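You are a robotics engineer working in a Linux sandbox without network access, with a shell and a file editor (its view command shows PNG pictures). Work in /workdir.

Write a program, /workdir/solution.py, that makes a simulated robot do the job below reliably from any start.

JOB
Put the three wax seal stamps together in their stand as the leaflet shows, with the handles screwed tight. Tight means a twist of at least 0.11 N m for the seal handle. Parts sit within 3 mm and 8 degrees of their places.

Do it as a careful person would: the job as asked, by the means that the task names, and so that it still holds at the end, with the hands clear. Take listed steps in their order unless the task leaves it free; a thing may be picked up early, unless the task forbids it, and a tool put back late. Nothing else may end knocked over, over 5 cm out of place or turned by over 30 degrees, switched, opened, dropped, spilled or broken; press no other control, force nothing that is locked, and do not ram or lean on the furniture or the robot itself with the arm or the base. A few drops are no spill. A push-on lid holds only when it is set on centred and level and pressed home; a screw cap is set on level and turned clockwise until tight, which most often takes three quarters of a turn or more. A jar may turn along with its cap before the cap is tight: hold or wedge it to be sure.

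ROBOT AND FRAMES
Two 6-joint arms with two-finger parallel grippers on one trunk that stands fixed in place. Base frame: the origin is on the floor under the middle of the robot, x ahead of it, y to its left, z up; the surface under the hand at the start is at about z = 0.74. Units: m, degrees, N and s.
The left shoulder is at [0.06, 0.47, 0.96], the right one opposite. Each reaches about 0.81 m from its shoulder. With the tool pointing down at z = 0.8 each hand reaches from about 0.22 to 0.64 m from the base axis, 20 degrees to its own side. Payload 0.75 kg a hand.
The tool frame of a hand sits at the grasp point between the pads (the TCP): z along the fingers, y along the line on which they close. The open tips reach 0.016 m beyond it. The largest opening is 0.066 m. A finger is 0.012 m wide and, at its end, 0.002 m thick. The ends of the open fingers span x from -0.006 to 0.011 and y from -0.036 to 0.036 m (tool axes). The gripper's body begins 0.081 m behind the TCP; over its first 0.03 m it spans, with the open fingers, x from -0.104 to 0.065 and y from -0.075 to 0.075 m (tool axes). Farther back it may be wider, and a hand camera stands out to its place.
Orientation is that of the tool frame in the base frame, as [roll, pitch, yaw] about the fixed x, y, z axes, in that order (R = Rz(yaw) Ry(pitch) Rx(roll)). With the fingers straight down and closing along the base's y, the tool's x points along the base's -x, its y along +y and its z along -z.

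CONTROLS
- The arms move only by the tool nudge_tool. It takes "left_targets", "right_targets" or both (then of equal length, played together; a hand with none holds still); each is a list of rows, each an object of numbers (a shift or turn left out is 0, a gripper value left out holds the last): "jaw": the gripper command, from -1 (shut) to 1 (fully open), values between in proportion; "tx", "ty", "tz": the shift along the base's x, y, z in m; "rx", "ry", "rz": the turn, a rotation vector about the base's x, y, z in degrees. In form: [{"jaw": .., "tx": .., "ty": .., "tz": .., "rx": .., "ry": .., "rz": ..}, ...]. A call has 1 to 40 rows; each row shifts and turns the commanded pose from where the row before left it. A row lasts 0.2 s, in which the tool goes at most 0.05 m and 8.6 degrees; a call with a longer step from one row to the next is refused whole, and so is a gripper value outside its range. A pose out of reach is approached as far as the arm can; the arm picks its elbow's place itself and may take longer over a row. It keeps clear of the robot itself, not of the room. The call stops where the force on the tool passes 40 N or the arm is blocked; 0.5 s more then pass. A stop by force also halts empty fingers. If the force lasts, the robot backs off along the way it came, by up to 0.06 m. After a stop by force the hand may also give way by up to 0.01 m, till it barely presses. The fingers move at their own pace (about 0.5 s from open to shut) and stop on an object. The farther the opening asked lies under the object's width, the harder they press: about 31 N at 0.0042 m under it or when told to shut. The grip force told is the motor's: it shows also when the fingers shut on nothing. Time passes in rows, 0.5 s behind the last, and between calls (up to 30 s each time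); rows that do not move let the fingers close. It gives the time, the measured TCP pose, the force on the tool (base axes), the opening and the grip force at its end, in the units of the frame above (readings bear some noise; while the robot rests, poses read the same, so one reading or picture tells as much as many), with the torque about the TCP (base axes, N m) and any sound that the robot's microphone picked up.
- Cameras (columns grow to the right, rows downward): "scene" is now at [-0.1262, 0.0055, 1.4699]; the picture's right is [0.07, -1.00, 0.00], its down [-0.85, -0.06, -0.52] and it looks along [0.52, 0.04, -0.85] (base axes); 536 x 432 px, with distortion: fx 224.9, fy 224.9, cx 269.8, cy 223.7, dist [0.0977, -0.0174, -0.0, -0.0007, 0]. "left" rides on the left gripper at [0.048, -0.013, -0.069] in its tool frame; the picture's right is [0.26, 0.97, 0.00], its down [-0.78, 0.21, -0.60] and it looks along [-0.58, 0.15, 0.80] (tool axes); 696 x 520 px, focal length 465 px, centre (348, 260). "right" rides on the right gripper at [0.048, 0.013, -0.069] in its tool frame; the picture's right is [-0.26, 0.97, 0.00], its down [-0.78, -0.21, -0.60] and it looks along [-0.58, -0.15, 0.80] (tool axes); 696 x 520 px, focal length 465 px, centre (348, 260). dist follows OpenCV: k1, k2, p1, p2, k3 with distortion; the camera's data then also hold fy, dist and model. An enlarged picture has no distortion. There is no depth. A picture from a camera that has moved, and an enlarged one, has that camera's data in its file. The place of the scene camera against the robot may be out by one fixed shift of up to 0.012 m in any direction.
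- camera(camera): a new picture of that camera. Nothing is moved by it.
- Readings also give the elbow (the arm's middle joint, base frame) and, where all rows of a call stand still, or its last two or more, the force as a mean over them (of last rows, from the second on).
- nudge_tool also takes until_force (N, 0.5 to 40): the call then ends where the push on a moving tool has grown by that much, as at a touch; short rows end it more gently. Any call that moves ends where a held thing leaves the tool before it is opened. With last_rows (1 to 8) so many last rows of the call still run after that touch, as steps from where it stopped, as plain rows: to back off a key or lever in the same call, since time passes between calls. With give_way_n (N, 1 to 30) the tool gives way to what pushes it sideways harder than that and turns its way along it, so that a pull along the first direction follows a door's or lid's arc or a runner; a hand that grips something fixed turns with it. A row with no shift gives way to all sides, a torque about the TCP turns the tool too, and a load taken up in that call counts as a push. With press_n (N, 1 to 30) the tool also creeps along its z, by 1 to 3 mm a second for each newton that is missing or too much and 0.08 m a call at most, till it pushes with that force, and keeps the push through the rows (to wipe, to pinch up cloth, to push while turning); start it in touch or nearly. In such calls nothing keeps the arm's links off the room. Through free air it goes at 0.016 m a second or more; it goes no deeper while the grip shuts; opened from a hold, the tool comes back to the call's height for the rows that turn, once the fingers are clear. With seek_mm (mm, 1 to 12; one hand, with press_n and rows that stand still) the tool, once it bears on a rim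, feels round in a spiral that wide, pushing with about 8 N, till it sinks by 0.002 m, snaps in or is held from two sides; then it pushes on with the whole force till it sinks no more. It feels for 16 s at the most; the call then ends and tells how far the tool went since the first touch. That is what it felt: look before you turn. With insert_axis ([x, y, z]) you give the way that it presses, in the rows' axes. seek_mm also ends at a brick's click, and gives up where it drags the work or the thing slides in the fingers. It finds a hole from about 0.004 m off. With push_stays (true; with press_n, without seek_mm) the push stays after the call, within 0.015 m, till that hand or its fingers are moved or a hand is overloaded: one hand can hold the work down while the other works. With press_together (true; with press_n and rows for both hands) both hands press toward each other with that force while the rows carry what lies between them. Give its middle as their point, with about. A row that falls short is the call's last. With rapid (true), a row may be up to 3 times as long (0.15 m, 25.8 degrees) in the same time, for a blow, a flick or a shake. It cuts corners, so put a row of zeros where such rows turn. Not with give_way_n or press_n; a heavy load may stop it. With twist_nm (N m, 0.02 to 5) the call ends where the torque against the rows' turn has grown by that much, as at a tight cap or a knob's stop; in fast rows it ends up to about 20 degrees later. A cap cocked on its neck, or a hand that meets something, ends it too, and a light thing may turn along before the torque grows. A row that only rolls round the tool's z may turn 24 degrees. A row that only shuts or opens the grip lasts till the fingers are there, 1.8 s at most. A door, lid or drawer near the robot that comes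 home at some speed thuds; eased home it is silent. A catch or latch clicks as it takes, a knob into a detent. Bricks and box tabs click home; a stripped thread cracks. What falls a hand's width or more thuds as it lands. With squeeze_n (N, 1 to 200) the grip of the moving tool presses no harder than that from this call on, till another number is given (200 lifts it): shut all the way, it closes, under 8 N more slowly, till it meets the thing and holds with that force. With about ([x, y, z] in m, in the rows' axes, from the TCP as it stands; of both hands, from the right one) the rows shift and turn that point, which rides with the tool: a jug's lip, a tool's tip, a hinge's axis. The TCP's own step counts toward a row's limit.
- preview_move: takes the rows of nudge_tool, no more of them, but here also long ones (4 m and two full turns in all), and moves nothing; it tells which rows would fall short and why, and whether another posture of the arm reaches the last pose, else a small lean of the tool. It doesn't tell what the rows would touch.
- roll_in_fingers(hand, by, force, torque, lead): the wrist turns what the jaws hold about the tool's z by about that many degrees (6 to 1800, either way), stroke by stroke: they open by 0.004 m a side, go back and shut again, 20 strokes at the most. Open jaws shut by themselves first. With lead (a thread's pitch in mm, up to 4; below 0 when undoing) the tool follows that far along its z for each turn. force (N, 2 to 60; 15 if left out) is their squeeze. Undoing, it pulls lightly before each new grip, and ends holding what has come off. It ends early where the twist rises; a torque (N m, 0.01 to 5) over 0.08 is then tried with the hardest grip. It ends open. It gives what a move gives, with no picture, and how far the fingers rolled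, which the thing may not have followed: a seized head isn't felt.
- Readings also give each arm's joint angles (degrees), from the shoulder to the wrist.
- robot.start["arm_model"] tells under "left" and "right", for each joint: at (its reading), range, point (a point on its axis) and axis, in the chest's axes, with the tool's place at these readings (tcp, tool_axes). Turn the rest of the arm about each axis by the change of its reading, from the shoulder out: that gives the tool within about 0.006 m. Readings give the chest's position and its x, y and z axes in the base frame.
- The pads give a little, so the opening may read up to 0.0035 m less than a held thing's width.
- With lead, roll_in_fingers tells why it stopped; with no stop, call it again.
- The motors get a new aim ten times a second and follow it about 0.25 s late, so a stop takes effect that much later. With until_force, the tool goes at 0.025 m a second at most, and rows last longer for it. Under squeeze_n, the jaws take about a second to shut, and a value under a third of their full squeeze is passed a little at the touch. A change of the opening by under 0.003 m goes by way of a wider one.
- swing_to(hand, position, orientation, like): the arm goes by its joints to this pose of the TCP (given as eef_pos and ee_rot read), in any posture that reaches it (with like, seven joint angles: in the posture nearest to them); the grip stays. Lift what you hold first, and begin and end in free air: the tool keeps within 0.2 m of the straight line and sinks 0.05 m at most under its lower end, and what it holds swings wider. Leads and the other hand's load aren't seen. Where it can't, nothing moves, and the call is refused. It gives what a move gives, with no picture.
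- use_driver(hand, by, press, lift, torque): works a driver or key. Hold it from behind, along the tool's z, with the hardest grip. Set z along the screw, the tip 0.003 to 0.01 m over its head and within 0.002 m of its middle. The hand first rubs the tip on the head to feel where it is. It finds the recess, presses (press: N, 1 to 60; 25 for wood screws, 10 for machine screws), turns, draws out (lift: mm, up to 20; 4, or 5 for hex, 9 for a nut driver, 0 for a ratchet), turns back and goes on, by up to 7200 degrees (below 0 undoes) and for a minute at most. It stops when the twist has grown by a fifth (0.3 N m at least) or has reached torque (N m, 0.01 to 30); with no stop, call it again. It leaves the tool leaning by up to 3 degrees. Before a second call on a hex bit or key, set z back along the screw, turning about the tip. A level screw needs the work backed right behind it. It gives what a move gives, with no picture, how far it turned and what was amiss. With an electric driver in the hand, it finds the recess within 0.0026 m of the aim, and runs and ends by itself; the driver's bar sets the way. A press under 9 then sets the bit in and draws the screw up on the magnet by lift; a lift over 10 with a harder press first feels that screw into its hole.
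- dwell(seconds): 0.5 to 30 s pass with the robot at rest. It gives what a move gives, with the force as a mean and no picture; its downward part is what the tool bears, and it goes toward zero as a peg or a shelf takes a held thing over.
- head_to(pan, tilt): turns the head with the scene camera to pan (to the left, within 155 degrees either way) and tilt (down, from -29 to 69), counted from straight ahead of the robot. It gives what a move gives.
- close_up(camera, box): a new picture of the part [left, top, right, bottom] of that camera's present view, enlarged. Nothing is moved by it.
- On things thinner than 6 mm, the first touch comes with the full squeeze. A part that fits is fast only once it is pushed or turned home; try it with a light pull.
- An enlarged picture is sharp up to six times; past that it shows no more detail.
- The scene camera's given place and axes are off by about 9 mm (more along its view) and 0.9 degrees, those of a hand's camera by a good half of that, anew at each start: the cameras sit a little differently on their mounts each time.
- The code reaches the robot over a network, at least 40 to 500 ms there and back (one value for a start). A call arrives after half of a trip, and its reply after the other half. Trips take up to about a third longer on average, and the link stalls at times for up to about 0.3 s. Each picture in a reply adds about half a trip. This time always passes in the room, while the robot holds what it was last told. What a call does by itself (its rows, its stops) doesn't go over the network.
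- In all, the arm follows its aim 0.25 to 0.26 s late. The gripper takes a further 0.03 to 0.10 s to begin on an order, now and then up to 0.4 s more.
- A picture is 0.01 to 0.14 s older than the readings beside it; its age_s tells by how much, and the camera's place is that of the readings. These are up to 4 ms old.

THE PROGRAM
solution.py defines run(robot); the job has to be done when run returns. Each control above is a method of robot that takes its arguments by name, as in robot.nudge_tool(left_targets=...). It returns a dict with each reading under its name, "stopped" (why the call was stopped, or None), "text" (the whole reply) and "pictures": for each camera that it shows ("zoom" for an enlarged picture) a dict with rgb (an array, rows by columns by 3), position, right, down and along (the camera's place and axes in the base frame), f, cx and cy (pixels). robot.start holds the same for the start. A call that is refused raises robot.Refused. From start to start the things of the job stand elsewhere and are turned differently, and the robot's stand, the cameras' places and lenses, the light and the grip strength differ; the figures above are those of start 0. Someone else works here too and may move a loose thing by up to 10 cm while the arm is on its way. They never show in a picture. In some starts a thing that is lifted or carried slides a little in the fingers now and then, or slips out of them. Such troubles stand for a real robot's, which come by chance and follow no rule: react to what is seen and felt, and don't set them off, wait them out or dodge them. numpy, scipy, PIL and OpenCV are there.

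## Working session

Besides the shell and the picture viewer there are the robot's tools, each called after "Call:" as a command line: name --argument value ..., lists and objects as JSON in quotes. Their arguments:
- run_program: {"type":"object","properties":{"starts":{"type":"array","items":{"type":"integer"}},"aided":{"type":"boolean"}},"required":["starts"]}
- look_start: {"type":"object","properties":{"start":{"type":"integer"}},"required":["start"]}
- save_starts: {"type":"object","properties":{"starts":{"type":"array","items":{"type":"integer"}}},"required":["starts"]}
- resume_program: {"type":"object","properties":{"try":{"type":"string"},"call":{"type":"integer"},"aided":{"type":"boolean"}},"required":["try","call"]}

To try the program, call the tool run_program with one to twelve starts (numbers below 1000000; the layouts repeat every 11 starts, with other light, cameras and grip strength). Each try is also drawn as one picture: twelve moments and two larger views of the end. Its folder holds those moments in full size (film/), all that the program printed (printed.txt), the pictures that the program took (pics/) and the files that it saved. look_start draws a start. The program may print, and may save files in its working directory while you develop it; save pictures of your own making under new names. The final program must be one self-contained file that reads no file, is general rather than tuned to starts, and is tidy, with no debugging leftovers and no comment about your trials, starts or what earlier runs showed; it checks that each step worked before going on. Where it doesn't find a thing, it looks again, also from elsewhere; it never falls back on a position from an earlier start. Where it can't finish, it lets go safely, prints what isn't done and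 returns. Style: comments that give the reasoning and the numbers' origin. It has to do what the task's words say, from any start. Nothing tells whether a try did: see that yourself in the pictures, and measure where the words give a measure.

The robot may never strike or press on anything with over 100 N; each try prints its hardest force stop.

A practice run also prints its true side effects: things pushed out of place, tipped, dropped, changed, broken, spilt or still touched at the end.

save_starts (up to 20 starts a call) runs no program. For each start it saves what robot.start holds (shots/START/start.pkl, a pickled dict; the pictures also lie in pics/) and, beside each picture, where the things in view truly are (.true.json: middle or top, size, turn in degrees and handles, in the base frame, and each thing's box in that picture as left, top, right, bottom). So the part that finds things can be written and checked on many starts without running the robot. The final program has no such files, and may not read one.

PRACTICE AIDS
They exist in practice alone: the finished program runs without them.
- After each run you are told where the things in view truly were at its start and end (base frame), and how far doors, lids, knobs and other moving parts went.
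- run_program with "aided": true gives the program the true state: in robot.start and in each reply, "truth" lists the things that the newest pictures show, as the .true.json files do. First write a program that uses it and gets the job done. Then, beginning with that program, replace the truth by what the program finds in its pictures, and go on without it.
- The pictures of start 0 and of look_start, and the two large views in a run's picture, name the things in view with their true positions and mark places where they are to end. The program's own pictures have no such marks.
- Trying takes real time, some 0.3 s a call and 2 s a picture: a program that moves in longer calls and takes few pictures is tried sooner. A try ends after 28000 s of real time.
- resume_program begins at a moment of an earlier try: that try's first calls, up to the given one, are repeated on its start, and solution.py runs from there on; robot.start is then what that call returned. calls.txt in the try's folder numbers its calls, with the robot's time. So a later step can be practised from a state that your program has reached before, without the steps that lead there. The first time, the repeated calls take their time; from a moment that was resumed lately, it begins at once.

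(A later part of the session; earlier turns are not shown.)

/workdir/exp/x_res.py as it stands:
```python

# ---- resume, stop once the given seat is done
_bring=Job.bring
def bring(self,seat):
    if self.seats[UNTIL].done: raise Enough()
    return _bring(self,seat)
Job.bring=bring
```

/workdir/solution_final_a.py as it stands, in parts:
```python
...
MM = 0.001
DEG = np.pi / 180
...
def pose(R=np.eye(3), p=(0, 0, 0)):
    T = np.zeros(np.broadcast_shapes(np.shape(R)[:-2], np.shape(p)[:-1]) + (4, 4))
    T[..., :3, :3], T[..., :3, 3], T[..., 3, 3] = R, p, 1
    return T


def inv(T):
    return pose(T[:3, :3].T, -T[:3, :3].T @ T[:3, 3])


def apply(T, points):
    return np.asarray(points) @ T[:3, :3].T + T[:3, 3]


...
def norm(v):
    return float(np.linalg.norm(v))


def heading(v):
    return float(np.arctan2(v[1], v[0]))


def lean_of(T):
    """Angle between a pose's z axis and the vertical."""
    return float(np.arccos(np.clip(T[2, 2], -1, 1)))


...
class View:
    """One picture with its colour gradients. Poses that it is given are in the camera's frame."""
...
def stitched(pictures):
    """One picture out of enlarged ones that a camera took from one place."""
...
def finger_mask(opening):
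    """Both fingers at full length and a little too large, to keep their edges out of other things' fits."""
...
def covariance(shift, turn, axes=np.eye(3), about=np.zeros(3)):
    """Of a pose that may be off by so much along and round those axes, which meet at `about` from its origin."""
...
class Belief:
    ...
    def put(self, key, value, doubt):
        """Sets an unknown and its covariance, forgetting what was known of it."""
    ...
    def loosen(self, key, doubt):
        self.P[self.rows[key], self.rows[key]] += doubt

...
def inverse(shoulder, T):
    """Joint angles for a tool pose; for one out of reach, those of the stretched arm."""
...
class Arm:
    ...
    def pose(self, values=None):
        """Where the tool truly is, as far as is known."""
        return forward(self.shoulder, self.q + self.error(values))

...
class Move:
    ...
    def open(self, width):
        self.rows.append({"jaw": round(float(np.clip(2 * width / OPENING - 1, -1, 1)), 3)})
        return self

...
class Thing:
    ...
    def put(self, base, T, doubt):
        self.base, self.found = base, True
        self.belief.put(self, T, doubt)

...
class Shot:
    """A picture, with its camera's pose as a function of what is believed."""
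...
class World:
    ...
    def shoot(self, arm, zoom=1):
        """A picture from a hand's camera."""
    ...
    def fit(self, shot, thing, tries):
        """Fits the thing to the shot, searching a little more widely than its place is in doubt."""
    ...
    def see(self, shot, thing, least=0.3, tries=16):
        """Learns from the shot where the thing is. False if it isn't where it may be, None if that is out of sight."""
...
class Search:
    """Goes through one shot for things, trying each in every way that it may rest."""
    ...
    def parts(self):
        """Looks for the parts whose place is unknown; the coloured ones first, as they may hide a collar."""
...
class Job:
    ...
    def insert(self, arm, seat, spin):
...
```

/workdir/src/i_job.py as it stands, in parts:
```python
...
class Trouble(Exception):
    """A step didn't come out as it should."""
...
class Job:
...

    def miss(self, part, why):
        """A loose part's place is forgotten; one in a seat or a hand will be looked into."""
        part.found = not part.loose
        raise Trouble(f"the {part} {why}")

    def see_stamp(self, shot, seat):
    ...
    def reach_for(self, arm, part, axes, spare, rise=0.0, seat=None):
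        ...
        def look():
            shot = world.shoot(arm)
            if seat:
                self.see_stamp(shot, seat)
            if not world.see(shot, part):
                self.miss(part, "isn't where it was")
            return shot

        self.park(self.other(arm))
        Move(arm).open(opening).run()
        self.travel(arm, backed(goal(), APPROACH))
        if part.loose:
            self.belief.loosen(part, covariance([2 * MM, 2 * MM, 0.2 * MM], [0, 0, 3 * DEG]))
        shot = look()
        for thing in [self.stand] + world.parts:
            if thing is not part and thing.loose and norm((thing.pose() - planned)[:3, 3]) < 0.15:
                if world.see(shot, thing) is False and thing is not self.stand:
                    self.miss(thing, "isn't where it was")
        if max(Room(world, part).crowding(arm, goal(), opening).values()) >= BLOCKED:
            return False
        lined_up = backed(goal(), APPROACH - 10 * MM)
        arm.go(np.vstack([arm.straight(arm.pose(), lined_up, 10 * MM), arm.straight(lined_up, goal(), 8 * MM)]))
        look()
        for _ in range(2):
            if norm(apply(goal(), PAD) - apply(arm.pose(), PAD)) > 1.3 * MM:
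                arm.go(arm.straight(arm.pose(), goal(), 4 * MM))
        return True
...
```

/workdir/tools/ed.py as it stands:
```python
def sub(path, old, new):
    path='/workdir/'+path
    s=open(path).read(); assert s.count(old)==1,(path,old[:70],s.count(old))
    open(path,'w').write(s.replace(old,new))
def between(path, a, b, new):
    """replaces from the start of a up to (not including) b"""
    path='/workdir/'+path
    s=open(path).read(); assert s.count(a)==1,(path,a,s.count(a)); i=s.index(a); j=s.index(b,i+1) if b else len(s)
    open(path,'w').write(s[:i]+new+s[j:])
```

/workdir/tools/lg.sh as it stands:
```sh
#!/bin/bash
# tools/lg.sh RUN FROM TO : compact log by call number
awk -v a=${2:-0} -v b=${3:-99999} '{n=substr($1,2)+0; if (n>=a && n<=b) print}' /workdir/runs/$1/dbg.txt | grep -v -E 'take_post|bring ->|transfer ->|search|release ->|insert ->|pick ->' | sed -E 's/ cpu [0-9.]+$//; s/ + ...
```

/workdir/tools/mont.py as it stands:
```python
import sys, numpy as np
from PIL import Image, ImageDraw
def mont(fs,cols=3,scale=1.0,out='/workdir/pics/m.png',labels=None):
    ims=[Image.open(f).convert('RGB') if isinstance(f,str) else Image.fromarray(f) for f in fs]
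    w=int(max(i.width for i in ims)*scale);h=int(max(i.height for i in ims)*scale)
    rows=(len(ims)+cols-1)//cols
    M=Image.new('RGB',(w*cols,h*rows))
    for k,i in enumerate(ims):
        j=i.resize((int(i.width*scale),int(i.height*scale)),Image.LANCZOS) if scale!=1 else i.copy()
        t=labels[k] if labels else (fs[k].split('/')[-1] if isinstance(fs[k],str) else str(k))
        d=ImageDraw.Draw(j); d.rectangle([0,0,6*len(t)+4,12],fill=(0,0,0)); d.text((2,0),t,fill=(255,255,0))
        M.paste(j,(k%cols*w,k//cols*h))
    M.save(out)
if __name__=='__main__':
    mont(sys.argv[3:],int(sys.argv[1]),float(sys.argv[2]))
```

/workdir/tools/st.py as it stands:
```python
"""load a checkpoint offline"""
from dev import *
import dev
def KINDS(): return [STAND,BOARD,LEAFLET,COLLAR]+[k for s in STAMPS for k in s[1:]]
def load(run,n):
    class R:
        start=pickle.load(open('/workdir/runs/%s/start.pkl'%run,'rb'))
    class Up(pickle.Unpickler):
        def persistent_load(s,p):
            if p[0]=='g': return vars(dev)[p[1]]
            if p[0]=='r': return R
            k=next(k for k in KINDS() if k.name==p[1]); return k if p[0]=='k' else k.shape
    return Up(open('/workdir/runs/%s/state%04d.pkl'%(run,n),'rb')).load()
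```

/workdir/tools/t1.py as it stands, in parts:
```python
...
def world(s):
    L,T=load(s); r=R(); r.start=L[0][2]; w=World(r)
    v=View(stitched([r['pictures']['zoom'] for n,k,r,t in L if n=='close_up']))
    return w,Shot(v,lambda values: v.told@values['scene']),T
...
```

```bash
cd /workdir && cat tools/dev.py; cat > /tmp/c107.py <<'E'
import sys; sys.path.insert(0,'/workdir/tools')
from st import *
import json,glob,time
D='/workdir/runs/036_start107/pics/'
def pic(n):
    f=glob.glob(D+'%03d_*.png'%n)[0]; d=json.load(open(f[:-4]+'.json')); d['rgb']=cv2.imread(f)[...,::-1].copy(); return d
def scene(a):
    view=View(stitched([pic(k) for k in range(a,a+6)])); return Shot(view,lambda v:view.told@v['scene'])
def fresh():
    job=load('037_start107',203); w=job.world
    for a in w.arms: a.parked=True
    return job,w,next(c for c in w.collars if c.loose)
def tell(p): return '%s tilt %.0f axis az %.0f'%(apply(p.pose(),p.kind.middle).round(3),lean_of(p.pose())/DEG,heading(p.pose()[:3,2])/DEG) if p.found else 'none'
if __name__=='__main__':
  for a,h,side in ((6,229,0),(237,245,0),(254,262,0),(291,299,1),(308,316,0),(325,333,1),(362,370,0)):
    job,w,c=fresh(); c.found=False
    shot=scene(a)
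    if a==6:
        for p in w.parts: p.found=False
    Search(w,shot).parts()
    if a==6: c=min(w.collars,key=lambda c:norm(c.pose()[:2,3]-[.682,.12]))
    print(a,'scene:',tell(c))
    if a==6: continue
    arm=w.arms[side]; view=View(pic(h)); w.picture=lambda *k:view
    arm.parked=False; type(arm).width=property(lambda s:0.03)
    s=w.shoot(arm); arm.q_=inverse(arm.shoulder,view.told@inv(arm.told_mount))
    w.fingers=lambda shot:[(finger_mask(0.03),inv(w.belief.value[arm.name,'mount']))]
    w.belief.loosen(c,covariance([2*MM,2*MM,.2*MM],[0,0,3*DEG]))
    f=w.fit(s,c,16); print('   hand fit sup %.2f n %d sur %.1f'%(f.support,f.count,f.surprise))
    c.found=False; t=time.time(); Search(w,s).parts(); print('   hand search:',tell(c),'%.1fs'%(time.time()-t))
E
cd tools && python3 /tmp/c107.py
```

```text
import sys, glob, pickle, json
sys.path.insert(0,'/workdir/tools')
from mont import mont
import numpy as np
np.set_printoptions(suppress=True,linewidth=200,precision=2)
for _f in sorted(glob.glob('/workdir/src/*.py')): exec(compile(open(_f).read(),_f,'exec'))
def draw(view,items,gamma=0.7,scale=1,crop=None):
    im=(255*(view.rgb/255.)**gamma).astype(np.uint8)
    if scale!=1: im=cv2.resize(im,None,fx=scale,fy=scale,interpolation=cv2.INTER_CUBIC)
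    cols=[(0,255,0),(255,0,255),(0,200,255),(255,0,0),(0,0,255)]
    allp=[]
    for k,(sh,T) in enumerate(items):
        _,px,_=view.outline(sh,T,[o for j,o in enumerate(items) if j!=k],spacing=4/scale)
        allp.append(px)
        for u,v in ((px+.5)*scale-.5).round().astype(int): im[max(v,0):v+1,max(u,0):u+2]=cols[k%5]
    if crop and len(allp[0]):
        c=((allp[0].min(0)+allp[0].max(0))/2*scale).astype(int)
        im=cv2.getRectSubPix(im,(crop,crop),(float(c[0]),float(c[1])))
    return im
def loadpic(path):
    from PIL import Image
    p=json.load(open(path.replace('.png','.json'))); p['rgb']=np.array(Image.open(path).convert('RGB')); return p
6 scene: [0.67 0.11 0.75] tilt 0 axis az -133
237 scene: [0.67 0.11 0.75] tilt 0 axis az -131
   hand fit sup 0.17 n 78 sur 32.8
   hand search: [0.69 0.11 0.75] tilt 89 axis az -1 0.6s
254 scene: [0.69 0.11 0.75] tilt 90 axis az 0
   hand fit sup 0.60 n 112 sur 0.2
   hand search: [0.72 0.08 0.75] tilt 0 axis az -4 0.6s
291 scene: [ 0.3  -0.1   0.75] tilt 0 axis az 151
   hand fit sup 0.14 n 128 sur 0.2
   hand search: [ 0.3  -0.1   0.75] tilt 91 axis az -91 0.4s
308 scene: [ 0.3  -0.1   0.75] tilt 0 axis az 155
   hand fit sup 0.17 n 112 sur 1.8
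   hand search: [ 0.3  -0.1   0.75] tilt 90 axis az -90 0.5s
325 scene: [ 0.3  -0.1   0.75] tilt 0 axis az 147
   hand fit sup 0.15 n 127 sur 2.3
   hand search: [ 0.3  -0.1   0.75] tilt 91 axis az -90 0.3s
362 scene: [ 0.3  -0.02  0.75] tilt 94 axis az -132
   hand fit sup 0.49 n 115 sur 2.0
   hand search: [ 0.3  -0.02  0.75] tilt 90 axis az -135 0.3s
```

```bash
cd /workdir && python3 - <<'E'
import glob,cv2,numpy as np
ts=[]
for s in (100,105,108,110,102):
    fs=sorted(glob.glob(f'runs/036_start{s}/pics/*.png'))
    sc=[i for i,f in enumerate(fs) if 'scene' in f]
    i=sc[2]
    hand=[f for f in fs[:i] if 'left' in f or 'right' in f]
    print(s,[f.split('/')[-1][:-4] for f in fs[i-5:i+1]])
    after=[f for f in fs[i:] if 'left' in f or 'right' in f]
    for f in ([hand[-1],after[0]] if s!=102 else hand[-3:]+after[:1]):
        h=cv2.resize(cv2.imread(f),(400,300),interpolation=cv2.INTER_AREA)
        cv2.putText(h,f'{s} '+f.split('/')[-1][:-4],(5,22),0,.7,(0,0,255),2); ts.append(h)
cv2.imwrite('/tmp/m.png',np.vstack([np.hstack(ts[i:i+4]) for i in range(0,12,4)]))
E
grep -n -B3 -A22 "^MOST_TRIES\|^SQUEEZE" src/i_job.py | head -60
```

```text
100 ['212_zoom', '224_zoom', '228_zoom', '234_left', '240_zoom', '242_scene']
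105 ['095_right', '096_zoom', '110_zoom', '114_zoom', '121_left', '124_scene']
108 ['231_left', '236_left', '241_left', '246_right', '252_zoom', '254_scene']
110 ['028_right', '030_right', '034_right', '036_right', '042_left', '046_scene']
102 ['401_right', '403_right', '412_right', '417_right', '421_zoom', '423_scene']
2-
3-# ---------------------------------------------------------------- the job
4-
5:SQUEEZE = 24          # N; about the most that the fingers give
6-TIGHT = 0.11          # N m, from the task
7:MOST_TRIES = 24       # transfers and attempts spent on one seat
8-HOVER = 12 * MM       # how far over its destination a part is first looked at; more than it slides in the fingers
9-THREAD = 5 * MM       # how far a handle goes down its thread, in four turns
10-# The arm lands some 0.8 mm off its aim and the chamfers catch a part from 1.2 mm off, so a part may have to be
11-# offered to its seat several times. Now and then the watching hand moves on: by offer, its angle to the other.
12-OFFERS, WATCH_FROM = 14, {0: 90 * DEG, 4: 125 * DEG, 9: 55 * DEG}
13-
14-
15-class Trouble(Exception):
16-    """A step didn't come out as it should."""
17-
18-
19-def likeliest(misses):
20-    """How far a seat most likely lies off where it shows, given where a part has met its rim.
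21-    The cameras place it within about 1 mm, and each miss halves the chance of the places that near."""
22-    places = np.array(list(itertools.product(np.arange(-12, 13) / 4 * MM, repeat=2)))
23-    seen, *tried = (np.exp(-0.5 * np.sum((places - point) ** 2, 1) / MM ** 2) for point in [0, *misses])
24-    return np.r_[places[np.argmax(seen * np.prod([1 - near / 2 for near in tried], 0))], 0]
25-
26-
27-class Job:
28-    def __init__(self, robot):
29-        self.world = world = World(robot)
```

View /tmp/m.png

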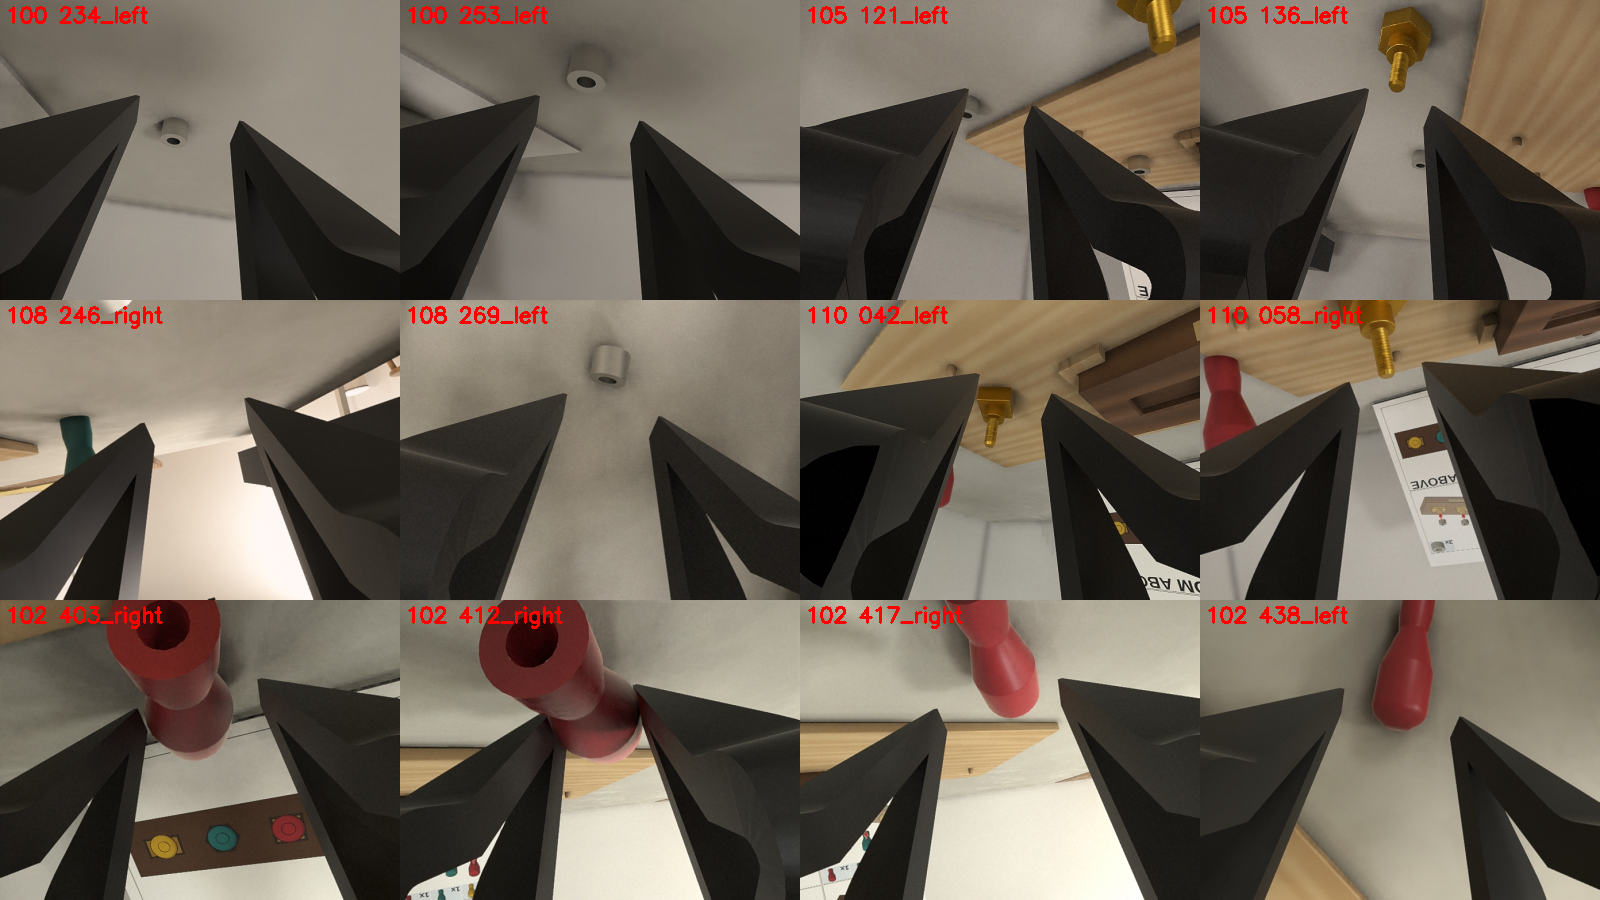

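```bash
cd /workdir && rm -rf src_036 && cp -r src src_036 && python3 - <<'E'
import sys; sys.path.insert(0,'tools')
from ed import *
sub('src/i_job.py','''    def miss(self, part, why):
        """A loose part's place is forgotten; one in a seat or a hand will be looked into."""
        part.found = not part.loose
        raise Trouble(f"the {part} {why}")
''','''    def miss(self, part, why, shot=None):
        """A loose part's place is forgotten; one in a seat or a hand will be looked into.
        From afar a collar that lies can pass for one that stands, so a near `shot` is searched for it first."""
        expected = apply(part.pose(), part.kind.middle)
        part.found = not part.loose
        if shot and not part.found:
            Search(self.world, shot).parts()
            # The wrong way of resting misplaces a part by less than its own size.
            part.found &= norm(apply(part.pose(), part.kind.middle) - expected) < 30 * MM
        raise Trouble(f"the {part} {why}")
''')
sub('src/i_job.py','''                self.miss(part, "isn't where it was")
            return shot
''','''                self.miss(part, "doesn't show as expected", shot)
            return shot
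''')
sub('src/i_job.py','''                    self.miss(thing, "isn't where it was")
''','''                    self.miss(thing, "doesn't show as expected", shot)
''')
E
grep -n "self.miss(" src/i_job.py
cat > /tmp/fz.py <<'E'
import sys; sys.path.insert(0,'/workdir/tools'); sys.path.insert(0,'/tmp')
from c107 import *
import dev
def near(w,h,side):
    arm=w.arms[side]; view=View(pic(h)); w.picture=lambda *k:view
    type(arm).width=property(lambda s:0.03)
    w.fingers=lambda shot:[(finger_mask(0.03),inv(w.belief.value[arm.name,'mount']))] if shot.arm else []
    return w.shoot(arm)
# the real cases: scene -> near miss -> survey by the next scene picture
for a,h,side,b in ((237,245,0,254),(291,299,1,308),(308,316,0,325),(325,333,1,325)):
    job,w,c=fresh(); c.found=False; Search(w,scene(a)).parts(); s=near(w,h,side)
    print(a,tell(c),'see',w.see(s,c),end=' -> ')
    try: job.miss(c,'x',s)
    except Trouble: pass
    print(tell(c),'| scene keeps it:',w.see(scene(b),c),tell(c))
# no exception and no long wait, whatever is lost in whichever hand picture
worst=0;n=0
for f in sorted(glob.glob(D+'*_left.png')+glob.glob(D+'*_right.png'))[2:]:
    h=int(f.split('/')[-1][:3])
    for k in (0,2,3,6,8):
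        job=load('037_start107',30); w=job.world; s=near(w,h,int('right' in f)); t=time.time()
        try: job.miss(w.parts[k],'x',s)
        except Trouble: n+=1
        worst=max(worst,time.time()-t)
print(n,'ok, worst %.1f s'%worst)
E
cd tools && timeout 560 python3 /tmp/fz.py
```

```text
248:                self.miss(part, "doesn't show as expected", shot)
260:                    self.miss(thing, "doesn't show as expected", shot)
273:            self.miss(part, "isn't in the fingers")
327:            self.miss(part, "didn't stay where it was put")
345:            self.miss(part, "is out of reach")
361:            self.miss(part, "isn't in the fingers")
237 [0.67 0.11 0.75] tilt 0 axis az -131 see False -> [0.69 0.11 0.75] tilt 89 axis az -1 | scene keeps it: True [0.69 0.11 0.75] tilt 90 axis az -1
291 [ 0.3  -0.1   0.75] tilt 0 axis az 151 see False -> [ 0.3  -0.1   0.75] tilt 91 axis az -91 | scene keeps it: True [ 0.3  -0.1   0.75] tilt 91 axis az -90
308 [ 0.3  -0.1   0.75] tilt 0 axis az 155 see None -> [ 0.3  -0.1   0.75] tilt 90 axis az -90 | scene keeps it: True [ 0.3  -0.1   0.75] tilt 90 axis az -90
325 [ 0.3  -0.1   0.75] tilt 0 axis az 147 see None -> [ 0.3  -0.1   0.75] tilt 91 axis az -90 | scene keeps it: True [ 0.3  -0.1   0.75] tilt 91 axis az -90
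420 ok, worst 3.3 s
```

```bash
cd /workdir && cat > /tmp/r.py <<'E'
RESUME=('037_start107',30); UNTIL=0
_i2=Job.__init__
def i2(self,robot):
    _i2(self,robot)
    c=next(c for c in self.world.collars if lean_of(c.pose())>1)
    p=apply(c.pose(),c.kind.middle)
    c.put(None,pose(p=(p[0]-0.004,p[1],0)),covariance([MM,MM,.3*MM],[.3*DEG,.3*DEG,15*DEG]))
    self.seats=[self.seats[0],self.seats[3]]; 
    for o in self.world.collars:
        if o is not c: self.seats[1].parts=[c]
Job.__init__=i2
UNTIL=1
E
./mk.sh exp/x_res.py /tmp/r.py && grep -n "class Seat" -A22 src/h_plan.py | head -40
```

```text
154:class Seat:
155-    """A part's place in the finished set: `local` on its base, which the part meets `entry` above there."""
156-
157-    def __init__(self, parts, stand, below, local, entry, threaded=False):
158-        self.parts, self.kind, self.stand, self.below = parts, parts[0].kind, stand, below
159-        self.local, self.entry, self.threaded = pose(p=local), entry, threaded
160-        self.part, self.done, self.tries = None, False, 0
161-        self.turned = 0.0   # how far a handle has been screwed
162-        self.stack = [self] + (below.stack if below else [])   # this seat and those under it
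163-        self.die = self.stack[-1]
164-
165-    @property
166-    def base(self):
167-        return self.die.part if self.below else self.stand
168-
169-    def pose(self, values=None):
170-        return (self.base or self.die).pose(values) @ self.local
171-
172-    def mouth(self):
173-        return apply(self.pose(), UP * self.entry)
174-
175-
176-def grip_point(kind, T, height=None):
```

Call:
resume_program --try "037_start107" --call 30 --aided true

```text
start 107: the program ran to its end; ended at 320 s after 160 calls; force stops 0; side effects: none; picture: runs/038_start107/film.png
truly, at the start (base frame, m): square seal die middle [0.408, 0.143, 0.761], turned 114.0 degrees; seal collar middle [0.537, -0.104, 0.755], turned -111.0 degrees; hexagonal seal die middle [0.416, -0.178, 0.761], turned 40.0 degrees; seal collar middle [0.58, 0.378, 0.746], turned -174.0 degrees; oblong seal die middle [0.605, 0.33, 0.761], turned -121.0 degrees; seal collar middle [0.682, 0.12, 0.748], turned -91.0 degrees; seal handle middle [0.504, -0.048, 0.785], turned -34.0 degrees; seal handle middle [0.424, 0.01, 0.776], turned 61.0 degrees; seal handle middle [0.552, -0.174, 0.785], turned 72.0 degrees; seal project board middle [0.565, 0.02, 0.748], turned -90.0 degrees; seal stand middle [0.59, 0.02, 0.76], turned -90.0 degrees
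truly, at the end (base frame, m): square seal die middle [0.589, 0.081, 0.786], turned 90.0 degrees; hexagonal seal die middle [0.416, -0.178, 0.761], turned 40.0 degrees; oblong seal die middle [0.605, 0.33, 0.761], turned -121.0 degrees; seal collar middle [0.589, 0.081, 0.792], turned -69.0 degrees; seal handle middle [0.504, -0.048, 0.785], turned -34.0 degrees; seal handle middle [0.424, 0.01, 0.776], turned 61.0 degrees; seal handle middle [0.552, -0.174, 0.785], turned 72.0 degrees
Trouble: the collar doesn't show as expected.
All three stamps stand assembled and tight.
sim 317 s, 190 calls, 49 pictures, cpu 22
```

```bash
cd /workdir && tools/lg.sh 038_start107 | grep -E "collar|RAISED|fetch" | cut -c1-200 | head -24; cat src/*.py > solution.py && python3 -m py_compile solution.py && awk 'length>120' solution.py | wc -l && diff solution_final_a.py solution.py; cp solution.py solution_final_b.py
```

```text
[57 108s] transfer plan collar [0.679, 0.113, 0.74] t0 direct True hold 7 5.0
[60 113s] see None #14 l collar s0.19 n 78 sur 3.7 d [-3.7 0 -1.9 0 -0.2 -1.] 
[60 113s] #15 l collar s0.57 n 111 sur 0.0 d [0.1 0 0 -0.5 0 -0.1] err [4.7 -8.6 0.7] tilt 90/90 yaw -91/-91.0
[60 113s] reach_for RAISED the collar doesn't show as expected
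[60 113s] pick RAISED the collar doesn't show as expected
[60 113s] transfer RAISED the collar doesn't show as expected
[60 113s] bring RAISED the collar doesn't show as expected
[60 113s] recover seat collar
[62 121s] inspect seat collar
[73 132s] #21 s collar s0.71 n 46 sur 0.2 d [-0.1 0 -0.1 0.1 0.2 0.5] err [2.1 -7 -0.2] yaw 1/-111.0
[73 132s] #22 s collar s0.53 n 41 sur 0.1 d [-0.1 0 0 0 0.1 -0.3] err [-94.9 250.4 -2.2] tilt 0/90 yaw 0/-91.0
[73 132s] #23 s collar s0.50 n 41 sur 0.4 d [-0.4 -0.1 -0.4 0.1 -0.1 0.2] err [4.4 -8.2 -0.1] tilt 90/90 yaw -90/-91.0
[73 132s] fetch collar
[76 144s] #28 l collar s0.60 n 111 sur 0.4 d [0.1 0.4 -0.1 0.2 0.1 -0.] err [5 -8.2 -0.5] tilt 90/90 yaw -95/-91.0
[78 147s] #30 l collar s0.65 n 124 sur 0.1 d [-0.2 0.1 0.1 -0.5 -0.2 -0.2] err [5.1 -8.2 -0.5] tilt 90/90 yaw -81/-91.0
[107 183s] #34 s collar s0.72 n 46 sur 0.1 d [-0.1 0 0 0 0.2 0.4] err [2.5 -7.3 -0.3] yaw 1/-111.0
[107 183s] #35 s collar s0.53 n 41 sur 0.1 d [0 -0.1 0 0 0.1 -0.] err [50.6 474.5 -9.3] yaw 0/-111.0
[107 183s] #39 s collar s0.38 n 47 sur 0.3 d [-0.6 0.2 0.4 -1.4 -0.8 -4.8] err [2.8 -5.3 0.4] tilt 93/90 yaw -67/-153.0
[107 183s] fetch -> None 
[107 183s] transfer plan collar [0.303, -0.105, 0.749] t93 direct False hold 16 0.0
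[110 197s] #40 r collar s0.46 n 78 sur 1.9 d [-0.5 1.7 -1.6 0.7 0.3 4.9] err [1.5 -4.5 -0.4] tilt 93/90 yaw -61/-153.0
[112 200s] #42 r collar s0.52 n 187 sur 1.6 d [-0.2 0 -0.5 2.7 0.4 0.2] err [1.4 -4.5 -0.2] tilt 90/90 yaw -144/-153.0
[118 211s] #43 r collar s0.64 n 164 sur 0.9 d [0.6 -0.1 -0.7 0.6 0 0.3] err [1.2 -4.8 0.4] tilt 24/156 yaw 143/-61.0
[123 219s] #44 r collar s0.58 n 123 sur 2.1 d [-0.4 1.7 1.4 0.7 0.7 -0.5] err [1.7 -3.6 0.2] tilt 1/180 yaw 142/-59.0
0
1783,1784c1783,1786
<     def miss(self, part, why):
<         """A loose part's place is forgotten; one in a seat or a hand will be looked into."""
---
>     def miss(self, part, why, shot=None):
>         """A loose part's place is forgotten; one in a seat or a hand will be looked into.
>         From afar a collar that lies can pass for one that stands, so a near `shot` is searched for it first."""
>         expected = apply(part.pose(), part.kind.middle)
1785a1788,1791
>         if shot and not part.found:
>             Search(self.world, shot).parts()
>             # The wrong way of resting misplaces a part by less than its own size.
>             part.found &= norm(apply(part.pose(), part.kind.middle) - expected) < 30 * MM
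1874c1880
<                 self.miss(part, "isn't where it was")
---
>                 self.miss(part, "doesn't show as expected", shot)
1886c1892
<                     self.miss(thing, "isn't where it was")
---
>                     self.miss(thing, "doesn't show as expected", shot)
```

Call:
run_program --starts '[200,201,202,203,204,205,206,207,208,209,210]' --aided false

```text
start 200: the program ran to its end; ended at 1099 s after 494 calls; force stops 0; side effects: none; picture: runs/039_start200/film.png
truly, at the start (base frame, m): square seal die middle [0.549, -0.187, 0.77], turned -33.0 degrees; seal collar middle [0.384, 0.237, 0.746], turned 91.0 degrees; hexagonal seal die middle [0.58, 0.274, 0.77], turned 142.0 degrees; seal collar middle [0.481, -0.114, 0.755], turned -114.0 degrees; oblong seal die middle [0.345, 0.102, 0.761], turned 65.0 degrees; seal collar middle [0.439, -0.243, 0.755], turned 130.0 degrees; seal handle middle [0.378, -0.062, 0.753], turned 84.0 degrees; seal handle middle [0.315, 0.266, 0.776], turned 136.0 degrees; seal handle middle [0.452, 0.16, 0.785], turned 116.0 degrees; seal project board middle [0.515, 0.02, 0.748], turned -90.0 degrees; seal stand middle [0.54, 0.02, 0.76], turned -90.0 degrees
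truly, at the end (base frame, m): square seal die middle [0.54, 0.08, 0.786], turned -93.0 degrees; hexagonal seal die middle [0.54, 0.02, 0.786], turned 145.0 degrees; oblong seal die middle [0.539, -0.04, 0.786], turned 88.0 degrees; seal handle middle [0.54, 0.08, 0.835], turned 31.0 degrees; seal handle middle [0.54, 0.02, 0.835], turned -138.0 degrees; seal handle middle [0.539, -0.04, 0.835], turned 69.0 degrees
All three stamps stand assembled and tight.

start 201: the program ran to its end; ended at 1384 s after 589 calls; force stops 0; side effects: none; picture: runs/039_start201/film.png
truly, at the start (base frame, m): square seal die middle [0.62, -0.265, 0.77], turned 174.0 degrees; seal collar middle [0.661, 0.12, 0.755], turned 162.0 degrees; hexagonal seal die middle [0.565, -0.248, 0.77], turned 43.0 degrees; seal collar middle [0.447, 0.098, 0.748], turned 89.0 degrees; oblong seal die middle [0.488, 0.232, 0.77], turned -146.0 degrees; seal collar middle [0.479, 0.038, 0.755], turned 15.0 degrees; seal handle middle [0.695, -0.19, 0.755], turned 95.0 degrees; seal handle middle [0.548, 0.269, 0.776], turned -19.0 degrees; seal handle middle [0.383, 0.001, 0.776], turned 29.0 degrees; seal project board middle [0.565, -0.03, 0.748], turned -90.0 degrees; seal stand middle [0.59, -0.03, 0.76], turned -90.0 degrees
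truly, at the end (base frame, m): square seal die middle [0.59, 0.029, 0.786], turned -93.0 degrees; hexagonal seal die middle [0.59, -0.031, 0.786], turned 85.0 degrees; oblong seal die middle [0.59, -0.091, 0.786], turned 88.0 degrees; seal handle middle [0.59, 0.029, 0.835], turned -24.0 degrees; seal handle middle [0.59, -0.031, 0.835], turned -24.0 degrees; seal handle middle [0.59, -0.091, 0.835], turned 52.0 degrees
Trouble: the red handle doesn't show as expected.
All three stamps stand assembled and tight.

start 202: the program ran to its end; ended at 1086 s after 488 calls; force stops 0; side effects: none; picture: runs/039_start202/film.png
truly, at the start (base frame, m): square seal die middle [0.476, 0.341, 0.761], turned -168.0 degrees; seal collar middle [0.438, 0.26, 0.755], turned 54.0 degrees; hexagonal seal die middle [0.631, -0.16, 0.765], turned -112.0 degrees; seal collar middle [0.508, -0.132, 0.755], turned 17.0 degrees; oblong seal die middle [0.59, 0.185, 0.77], turned 74.0 degrees; seal collar middle [0.383, 0.066, 0.746], turned -170.0 degrees; seal handle middle [0.536, -0.281, 0.754], turned -3.0 degrees; seal handle middle [0.354, 0.203, 0.776], turned 101.0 degrees; seal handle middle [0.305, -0.149, 0.776], turned -104.0 degrees; seal project board middle [0.515, 0.02, 0.748], turned -90.0 degrees; seal stand middle [0.54, 0.02, 0.76], turned -90.0 degrees
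truly, at the end (base frame, m): square seal die middle [0.54, 0.08, 0.786], turned 177.0 degrees; hexagonal seal die middle [0.54, 0.02, 0.786], turned 25.0 degrees; oblong seal die middle [0.54, -0.041, 0.786], turned 88.0 degrees; seal handle middle [0.54, 0.08, 0.835], turned -47.0 degrees; seal handle middle [0.54, 0.02, 0.835], turned 37.0 degrees; seal handle middle [0.54, -0.041, 0.835], turned -158.0 degrees
All three stamps stand assembled and tight.

start 203: the program ran to its end; ended at 1136 s after 497 calls; force stops 0; side effects: none; picture: runs/039_start203/film.png
truly, at the start (base frame, m): square seal die middle [0.612, -0.237, 0.77], turned -47.0 degrees; seal collar middle [0.628, -0.099, 0.746], turned 137.0 degrees; hexagonal seal die middle [0.51, 0.369, 0.761], turned -175.0 degrees; seal collar middle [0.596, 0.319, 0.746], turned 15.0 degrees; oblong seal die middle [0.337, 0.117, 0.761], turned -145.0 degrees; seal collar middle [0.604, -0.191, 0.755], turned 53.0 degrees; seal handle middle [0.457, 0.028, 0.785], turned 5.0 degrees; seal handle middle [0.523, 0.27, 0.785], turned 101.0 degrees; seal handle middle [0.445, -0.281, 0.753], turned -1.0 degrees; seal project board middle [0.515, 0.02, 0.748], turned -90.0 degrees; seal stand middle [0.54, 0.02, 0.76], turned -90.0 degrees
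truly, at the end (base frame, m): square seal die middle [0.54, 0.079, 0.786], turned -3.0 degrees; seal collar middle [0.54, 0.08, 0.792], turned -131.0 degrees; hexagonal seal die middle [0.54, 0.019, 0.786], turned -155.0 degrees; oblong seal die middle [0.539, -0.041, 0.786], turned -92.0 degrees; seal handle middle [0.54, 0.079, 0.835], turned 23.0 degrees; seal handle middle [0.54, 0.019, 0.835], turned 48.0 degrees; seal handle middle [0.539, -0.041, 0.835], turned -179.0 degrees
All three stamps stand assembled and tight.

start 204: the program ran to its end; ended at 1176 s after 469 calls; force stops 0; side effects: none; picture: runs/039_start204/film.png
truly, at the start (base frame, m): square seal die middle [0.516, 0.219, 0.77], turned 88.0 degrees; seal collar middle [0.532, -0.129, 0.755], turned -12.0 degrees; hexagonal seal die middle [0.356, -0.123, 0.761], turned -100.0 degrees; seal collar middle [0.571, 0.212, 0.755], turned 135.0 degrees; oblong seal die middle [0.369, -0.011, 0.761], turned 115.0 degrees; seal collar middle [0.384, -0.196, 0.746], turned 180.0 degrees; seal handle middle [0.561, -0.234, 0.785], turned 24.0 degrees; seal handle middle [0.337, 0.158, 0.776], turned -169.0 degrees; seal handle middle [0.47, 0.109, 0.785], turned -163.0 degrees; seal stand middle [0.54, 0.02, 0.76], turned -90.0 degrees; seal project board middle [0.515, 0.02, 0.748], turned -90.0 degrees
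truly, at the end (base frame, m): square seal die middle [0.54, 0.08, 0.786], turned 87.0 degrees; hexagonal seal die middle [0.54, 0.02, 0.786], turned -95.0 degrees; seal collar middle [0.54, 0.08, 0.792], turned 95.0 degrees; oblong seal die middle [0.539, -0.04, 0.786], turned 88.0 degrees; seal handle middle [0.54, 0.08, 0.835], turned 93.0 degrees; seal handle middle [0.54, 0.02, 0.835], turned -96.0 degrees; seal handle middle [0.539, -0.04, 0.835], turned -171.0 degrees
All three stamps stand assembled and tight.

start 205: the program ran to its end; ended at 1519 s after 685 calls; force stops 0; side effects: none; picture: runs/039_start205/film.png
truly, at the start (base frame, m): square seal die middle [0.652, 0.246, 0.761], turned -9.0 degrees; seal collar middle [0.584, 0.215, 0.755], turned -1.0 degrees; hexagonal seal die middle [0.413, 0.273, 0.761], turned 66.0 degrees; seal collar middle [0.343, 0.132, 0.746], turned 43.0 degrees; oblong seal die middle [0.539, 0.211, 0.77], turned 12.0 degrees; seal collar middle [0.417, -0.053, 0.755], turned -97.0 degrees; seal handle middle [0.593, -0.246, 0.785], turned -30.0 degrees; seal handle middle [0.345, -0.007, 0.776], turned -125.0 degrees; seal handle middle [0.371, -0.184, 0.776], turned -176.0 degrees; seal project board middle [0.515, -0.03, 0.748], turned -90.0 degrees; seal stand middle [0.54, -0.03, 0.76], turned -90.0 degrees
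truly, at the end (base frame, m): square seal die middle [0.318, 0.16, 0.761], turned 11.0 degrees; hexagonal seal die middle [0.54, -0.03, 0.786], turned -35.0 degrees; oblong seal die middle [0.54, -0.091, 0.786], turned -92.0 degrees; seal collar middle [0.318, 0.16, 0.767], turned -37.0 degrees; seal handle middle [0.318, 0.16, 0.815], turned 62.0 degrees; seal handle middle [0.54, -0.03, 0.835], turned -97.0 degrees; seal handle middle [0.54, -0.091, 0.835], turned -152.0 degrees
Trouble: the seat of the red handle doesn't show.
More trouble: the red handle didn't stay where it was put.
Trouble: the square die doesn't show as expected.
Trouble: no square die is in sight.
Trouble: no square die is in sight.
Trouble: no square die is in sight.
Not done: square die, collar, red handle

start 206: the program ran to its end; ended at 1293 s after 522 calls; force stops 0; side effects: none; picture: runs/039_start206/film.png
truly, at the start (base frame, m): square seal die middle [0.408, 0.143, 0.761], turned 114.0 degrees; seal collar middle [0.537, -0.104, 0.755], turned -111.0 degrees; hexagonal seal die middle [0.416, -0.178, 0.761], turned 40.0 degrees; seal collar middle [0.58, 0.378, 0.746], turned -174.0 degrees; oblong seal die middle [0.605, 0.33, 0.761], turned -121.0 degrees; seal collar middle [0.682, 0.12, 0.748], turned -91.0 degrees; seal handle middle [0.504, -0.048, 0.785], turned -34.0 degrees; seal handle middle [0.424, 0.01, 0.776], turned 61.0 degrees; seal handle middle [0.552, -0.174, 0.785], turned 72.0 degrees; seal project board middle [0.565, 0.02, 0.748], turned -90.0 degrees; seal stand middle [0.59, 0.02, 0.76], turned -90.0 degrees
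truly, at the end (base frame, m): square seal die middle [0.59, 0.08, 0.786], turned 87.0 degrees; oblong seal die middle [0.59, -0.04, 0.786], turned -92.0 degrees; seal handle middle [0.59, 0.08, 0.835], turned 4.0 degrees; seal handle middle [0.59, 0.02, 0.835], turned 148.0 degrees; seal handle middle [0.59, -0.04, 0.835], turned 120.0 degrees
All three stamps stand assembled and tight.

start 207: the program ran to its end; ended at 1101 s after 492 calls; force stops 0; side effects: none; picture: runs/039_start207/film.png
truly, at the start (base frame, m): square seal die middle [0.422, 0.182, 0.77], turned 87.0 degrees; seal collar middle [0.626, 0.276, 0.748], turned -92.0 degrees; hexagonal seal die middle [0.57, -0.204, 0.77], turned -84.0 degrees; seal collar middle [0.519, 0.284, 0.755], turned -56.0 degrees; oblong seal die middle [0.498, 0.226, 0.77], turned -77.0 degrees; seal collar middle [0.641, -0.131, 0.746], turned 112.0 degrees; seal handle middle [0.336, 0.004, 0.776], turned 31.0 degrees; seal handle middle [0.365, 0.231, 0.776], turned -146.0 degrees; seal handle middle [0.367, -0.19, 0.776], turned -23.0 degrees; seal project board middle [0.515, 0.02, 0.748], turned -90.0 degrees; seal stand middle [0.54, 0.02, 0.76], turned -90.0 degrees
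truly, at the end (base frame, m): square seal die middle [0.54, 0.081, 0.786], turned 87.0 degrees; hexagonal seal die middle [0.54, 0.021, 0.786], turned -95.0 degrees; oblong seal die middle [0.54, -0.04, 0.786], turned -92.0 degrees; seal handle middle [0.54, 0.081, 0.835], turned 67.0 degrees; seal handle middle [0.54, 0.021, 0.835], turned 160.0 degrees; seal handle middle [0.54, -0.04, 0.835], turned -68.0 degrees
All three stamps stand assembled and tight.

start 208: the program ran to its end; ended at 1181 s after 542 calls; force stops 0; side effects: none; picture: runs/039_start208/film.png
truly, at the start (base frame, m): square seal die middle [0.381, -0.197, 0.761], turned 126.0 degrees; seal collar middle [0.399, 0.076, 0.748], turned 87.0 degrees; hexagonal seal die middle [0.606, -0.084, 0.77], turned 104.0 degrees; seal collar middle [0.595, 0.153, 0.755], turned -110.0 degrees; oblong seal die middle [0.416, 0.236, 0.761], turned -100.0 degrees; seal collar middle [0.542, -0.225, 0.755], turned -77.0 degrees; seal handle middle [0.572, -0.281, 0.785], turned 169.0 degrees; seal handle middle [0.521, 0.176, 0.785], turned -109.0 degrees; seal handle middle [0.353, -0.278, 0.776], turned 11.0 degrees; seal project board middle [0.515, -0.08, 0.748], turned -90.0 degrees; seal stand middle [0.54, -0.08, 0.76], turned -90.0 degrees
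truly, at the end (base frame, m): square seal die middle [0.54, -0.021, 0.786], turned 177.0 degrees; hexagonal seal die middle [0.54, -0.081, 0.786], turned 85.0 degrees; oblong seal die middle [0.539, -0.141, 0.786], turned -92.0 degrees; seal collar middle [0.54, -0.021, 0.792], turned -41.0 degrees; seal handle middle [0.54, -0.021, 0.835], turned 166.0 degrees; seal handle middle [0.54, -0.081, 0.835], turned 165.0 degrees; seal handle middle [0.539, -0.141, 0.835], turned -20.0 degrees
All three stamps stand assembled and tight.

start 209: the program ran to its end; ended at 2496 s after 1192 calls; force stops 0; side effects: none; picture: runs/039_start209/film.png
truly, at the start (base frame, m): square seal die middle [0.457, -0.084, 0.77], turned -126.0 degrees; seal collar middle [0.597, -0.006, 0.755], turned 13.0 degrees; hexagonal seal die middle [0.267, 0.261, 0.761], turned 69.0 degrees; seal collar middle [0.351, 0.055, 0.746], turned -98.0 degrees; oblong seal die middle [0.505, 0.195, 0.77], turned 31.0 degrees; seal collar middle [0.481, -0.233, 0.755], turned -68.0 degrees; seal handle middle [0.526, -0.244, 0.785], turned -120.0 degrees; seal handle middle [0.578, 0.224, 0.785], turned 124.0 degrees; seal handle middle [0.307, -0.098, 0.776], turned -71.0 degrees; seal project board middle [0.515, 0.02, 0.748], turned -90.0 degrees; seal stand middle [0.54, 0.02, 0.76], turned -90.0 degrees
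truly, at the end (base frame, m): square seal die middle [0.54, 0.08, 0.786], turned -93.0 degrees; hexagonal seal die middle [0.54, 0.02, 0.786], turned 150.0 degrees; seal collar middle [0.541, 0.08, 0.792], turned -77.0 degrees; oblong seal die middle [0.54, -0.04, 0.786], turned 88.0 degrees; seal handle middle [0.54, 0.08, 0.835], turned -48.0 degrees; seal handle middle [0.578, 0.224, 0.785], turned 124.0 degrees; seal handle middle [0.54, -0.04, 0.84], turned -171.0 degrees
Trouble: the collar doesn't show as expected.
Trouble: the collar doesn't show as expected.
Trouble: the collar isn't in the fingers.
Trouble: the collar doesn't show as expected.
Trouble: the collar doesn't show as expected.
Trouble: the collar isn't in the fingers.
Trouble: the collar doesn't show as expected.
Trouble: the collar doesn't show as expected.
Trouble: the collar isn't in the fingers.
Trouble: the collar doesn't show as expected.
Trouble: the collar doesn't show as expected.
Trouble: the collar isn't in the fingers.
Trouble: the collar doesn't show as expected.
Trouble: the collar doesn't show as expected.
Trouble: the collar isn't in the fingers.
Trouble: the collar doesn't show as expected.
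Trouble: the collar doesn't show as expected.
Trouble: the collar isn't in the fingers.
Trouble: the collar doesn't show as expected.
Trouble: the collar doesn't show as expected.
Trouble: the collar isn't in the fingers.
Trouble: the collar doesn't show as expected.
Trouble: the collar doesn't show as expected.
Trouble: the collar is out of reach.
Trouble: stopped in row 7 (right hand): the held thing left the tool; the commanded pose is now the measured one.
Trouble: the collar doesn't show as expected.
Trouble: the collar doesn't show as expected.
Trouble: the collar doesn't show as expected.
Trouble: the collar doesn't show as expected.
Trouble: the collar doesn't show as expected.
Trouble: the collar doesn't show as expected.
Trouble: the collar doesn't show as expected.
Trouble: the collar doesn't show as expected.
Trouble: the collar doesn't show as expected.
Trouble: the collar doesn't show as expected.
Trouble: the collar doesn't show as expected.
Trouble: the collar doesn't show as expected.
Trouble: the collar doesn't show as expected.
Trouble: the collar doesn't show as expected.
Trouble: the collar doesn't show as expected.
Trouble: the collar doesn't show as expected.
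Trouble: the collar doesn't show as expected.
Trouble: the collar doesn't show as expected.
Trouble: the collar doesn't show as expected.
Trouble: the collar doesn't show as expected.
Trouble: the collar doesn't show as expected.
Trouble: the collar doesn't show as expected.
Trouble: the collar doesn't show as expected.
Not done: collar, teal handle, yellow handle

start 210: the program ran to its end; ended at 1118 s after 478 calls; force stops 0; side effects: none; picture: runs/039_start210/film.png
truly, at the start (base frame, m): square seal die middle [0.374, -0.067, 0.761], turned -110.0 degrees; seal collar middle [0.667, 0.317, 0.746], turned -123.0 degrees; hexagonal seal die middle [0.602, 0.198, 0.77], turned 109.0 degrees; seal collar middle [0.478, 0.22, 0.755], turned 77.0 degrees; oblong seal die middle [0.365, 0.316, 0.761], turned 23.0 degrees; seal collar middle [0.622, -0.273, 0.746], turned 40.0 degrees; seal handle middle [0.598, -0.212, 0.785], turned -34.0 degrees; seal handle middle [0.373, 0.188, 0.776], turned -17.0 degrees; seal handle middle [0.52, -0.136, 0.785], turned 78.0 degrees; seal project board middle [0.515, 0.02, 0.748], turned -90.0 degrees; seal stand middle [0.54, 0.02, 0.76], turned -90.0 degrees
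truly, at the end (base frame, m): square seal die middle [0.54, 0.079, 0.786], turned -93.0 degrees; seal collar middle [0.539, 0.079, 0.792], turned -167.0 degrees; hexagonal seal die middle [0.54, 0.019, 0.786], turned 86.0 degrees; oblong seal die middle [0.539, -0.041, 0.786], turned -92.0 degrees; seal handle middle [0.54, 0.079, 0.835], turned 36.0 degrees; seal handle middle [0.54, 0.019, 0.835], turned -61.0 degrees; seal handle middle [0.539, -0.041, 0.835], turned 69.0 degrees
All three stamps stand assembled and tight.
```

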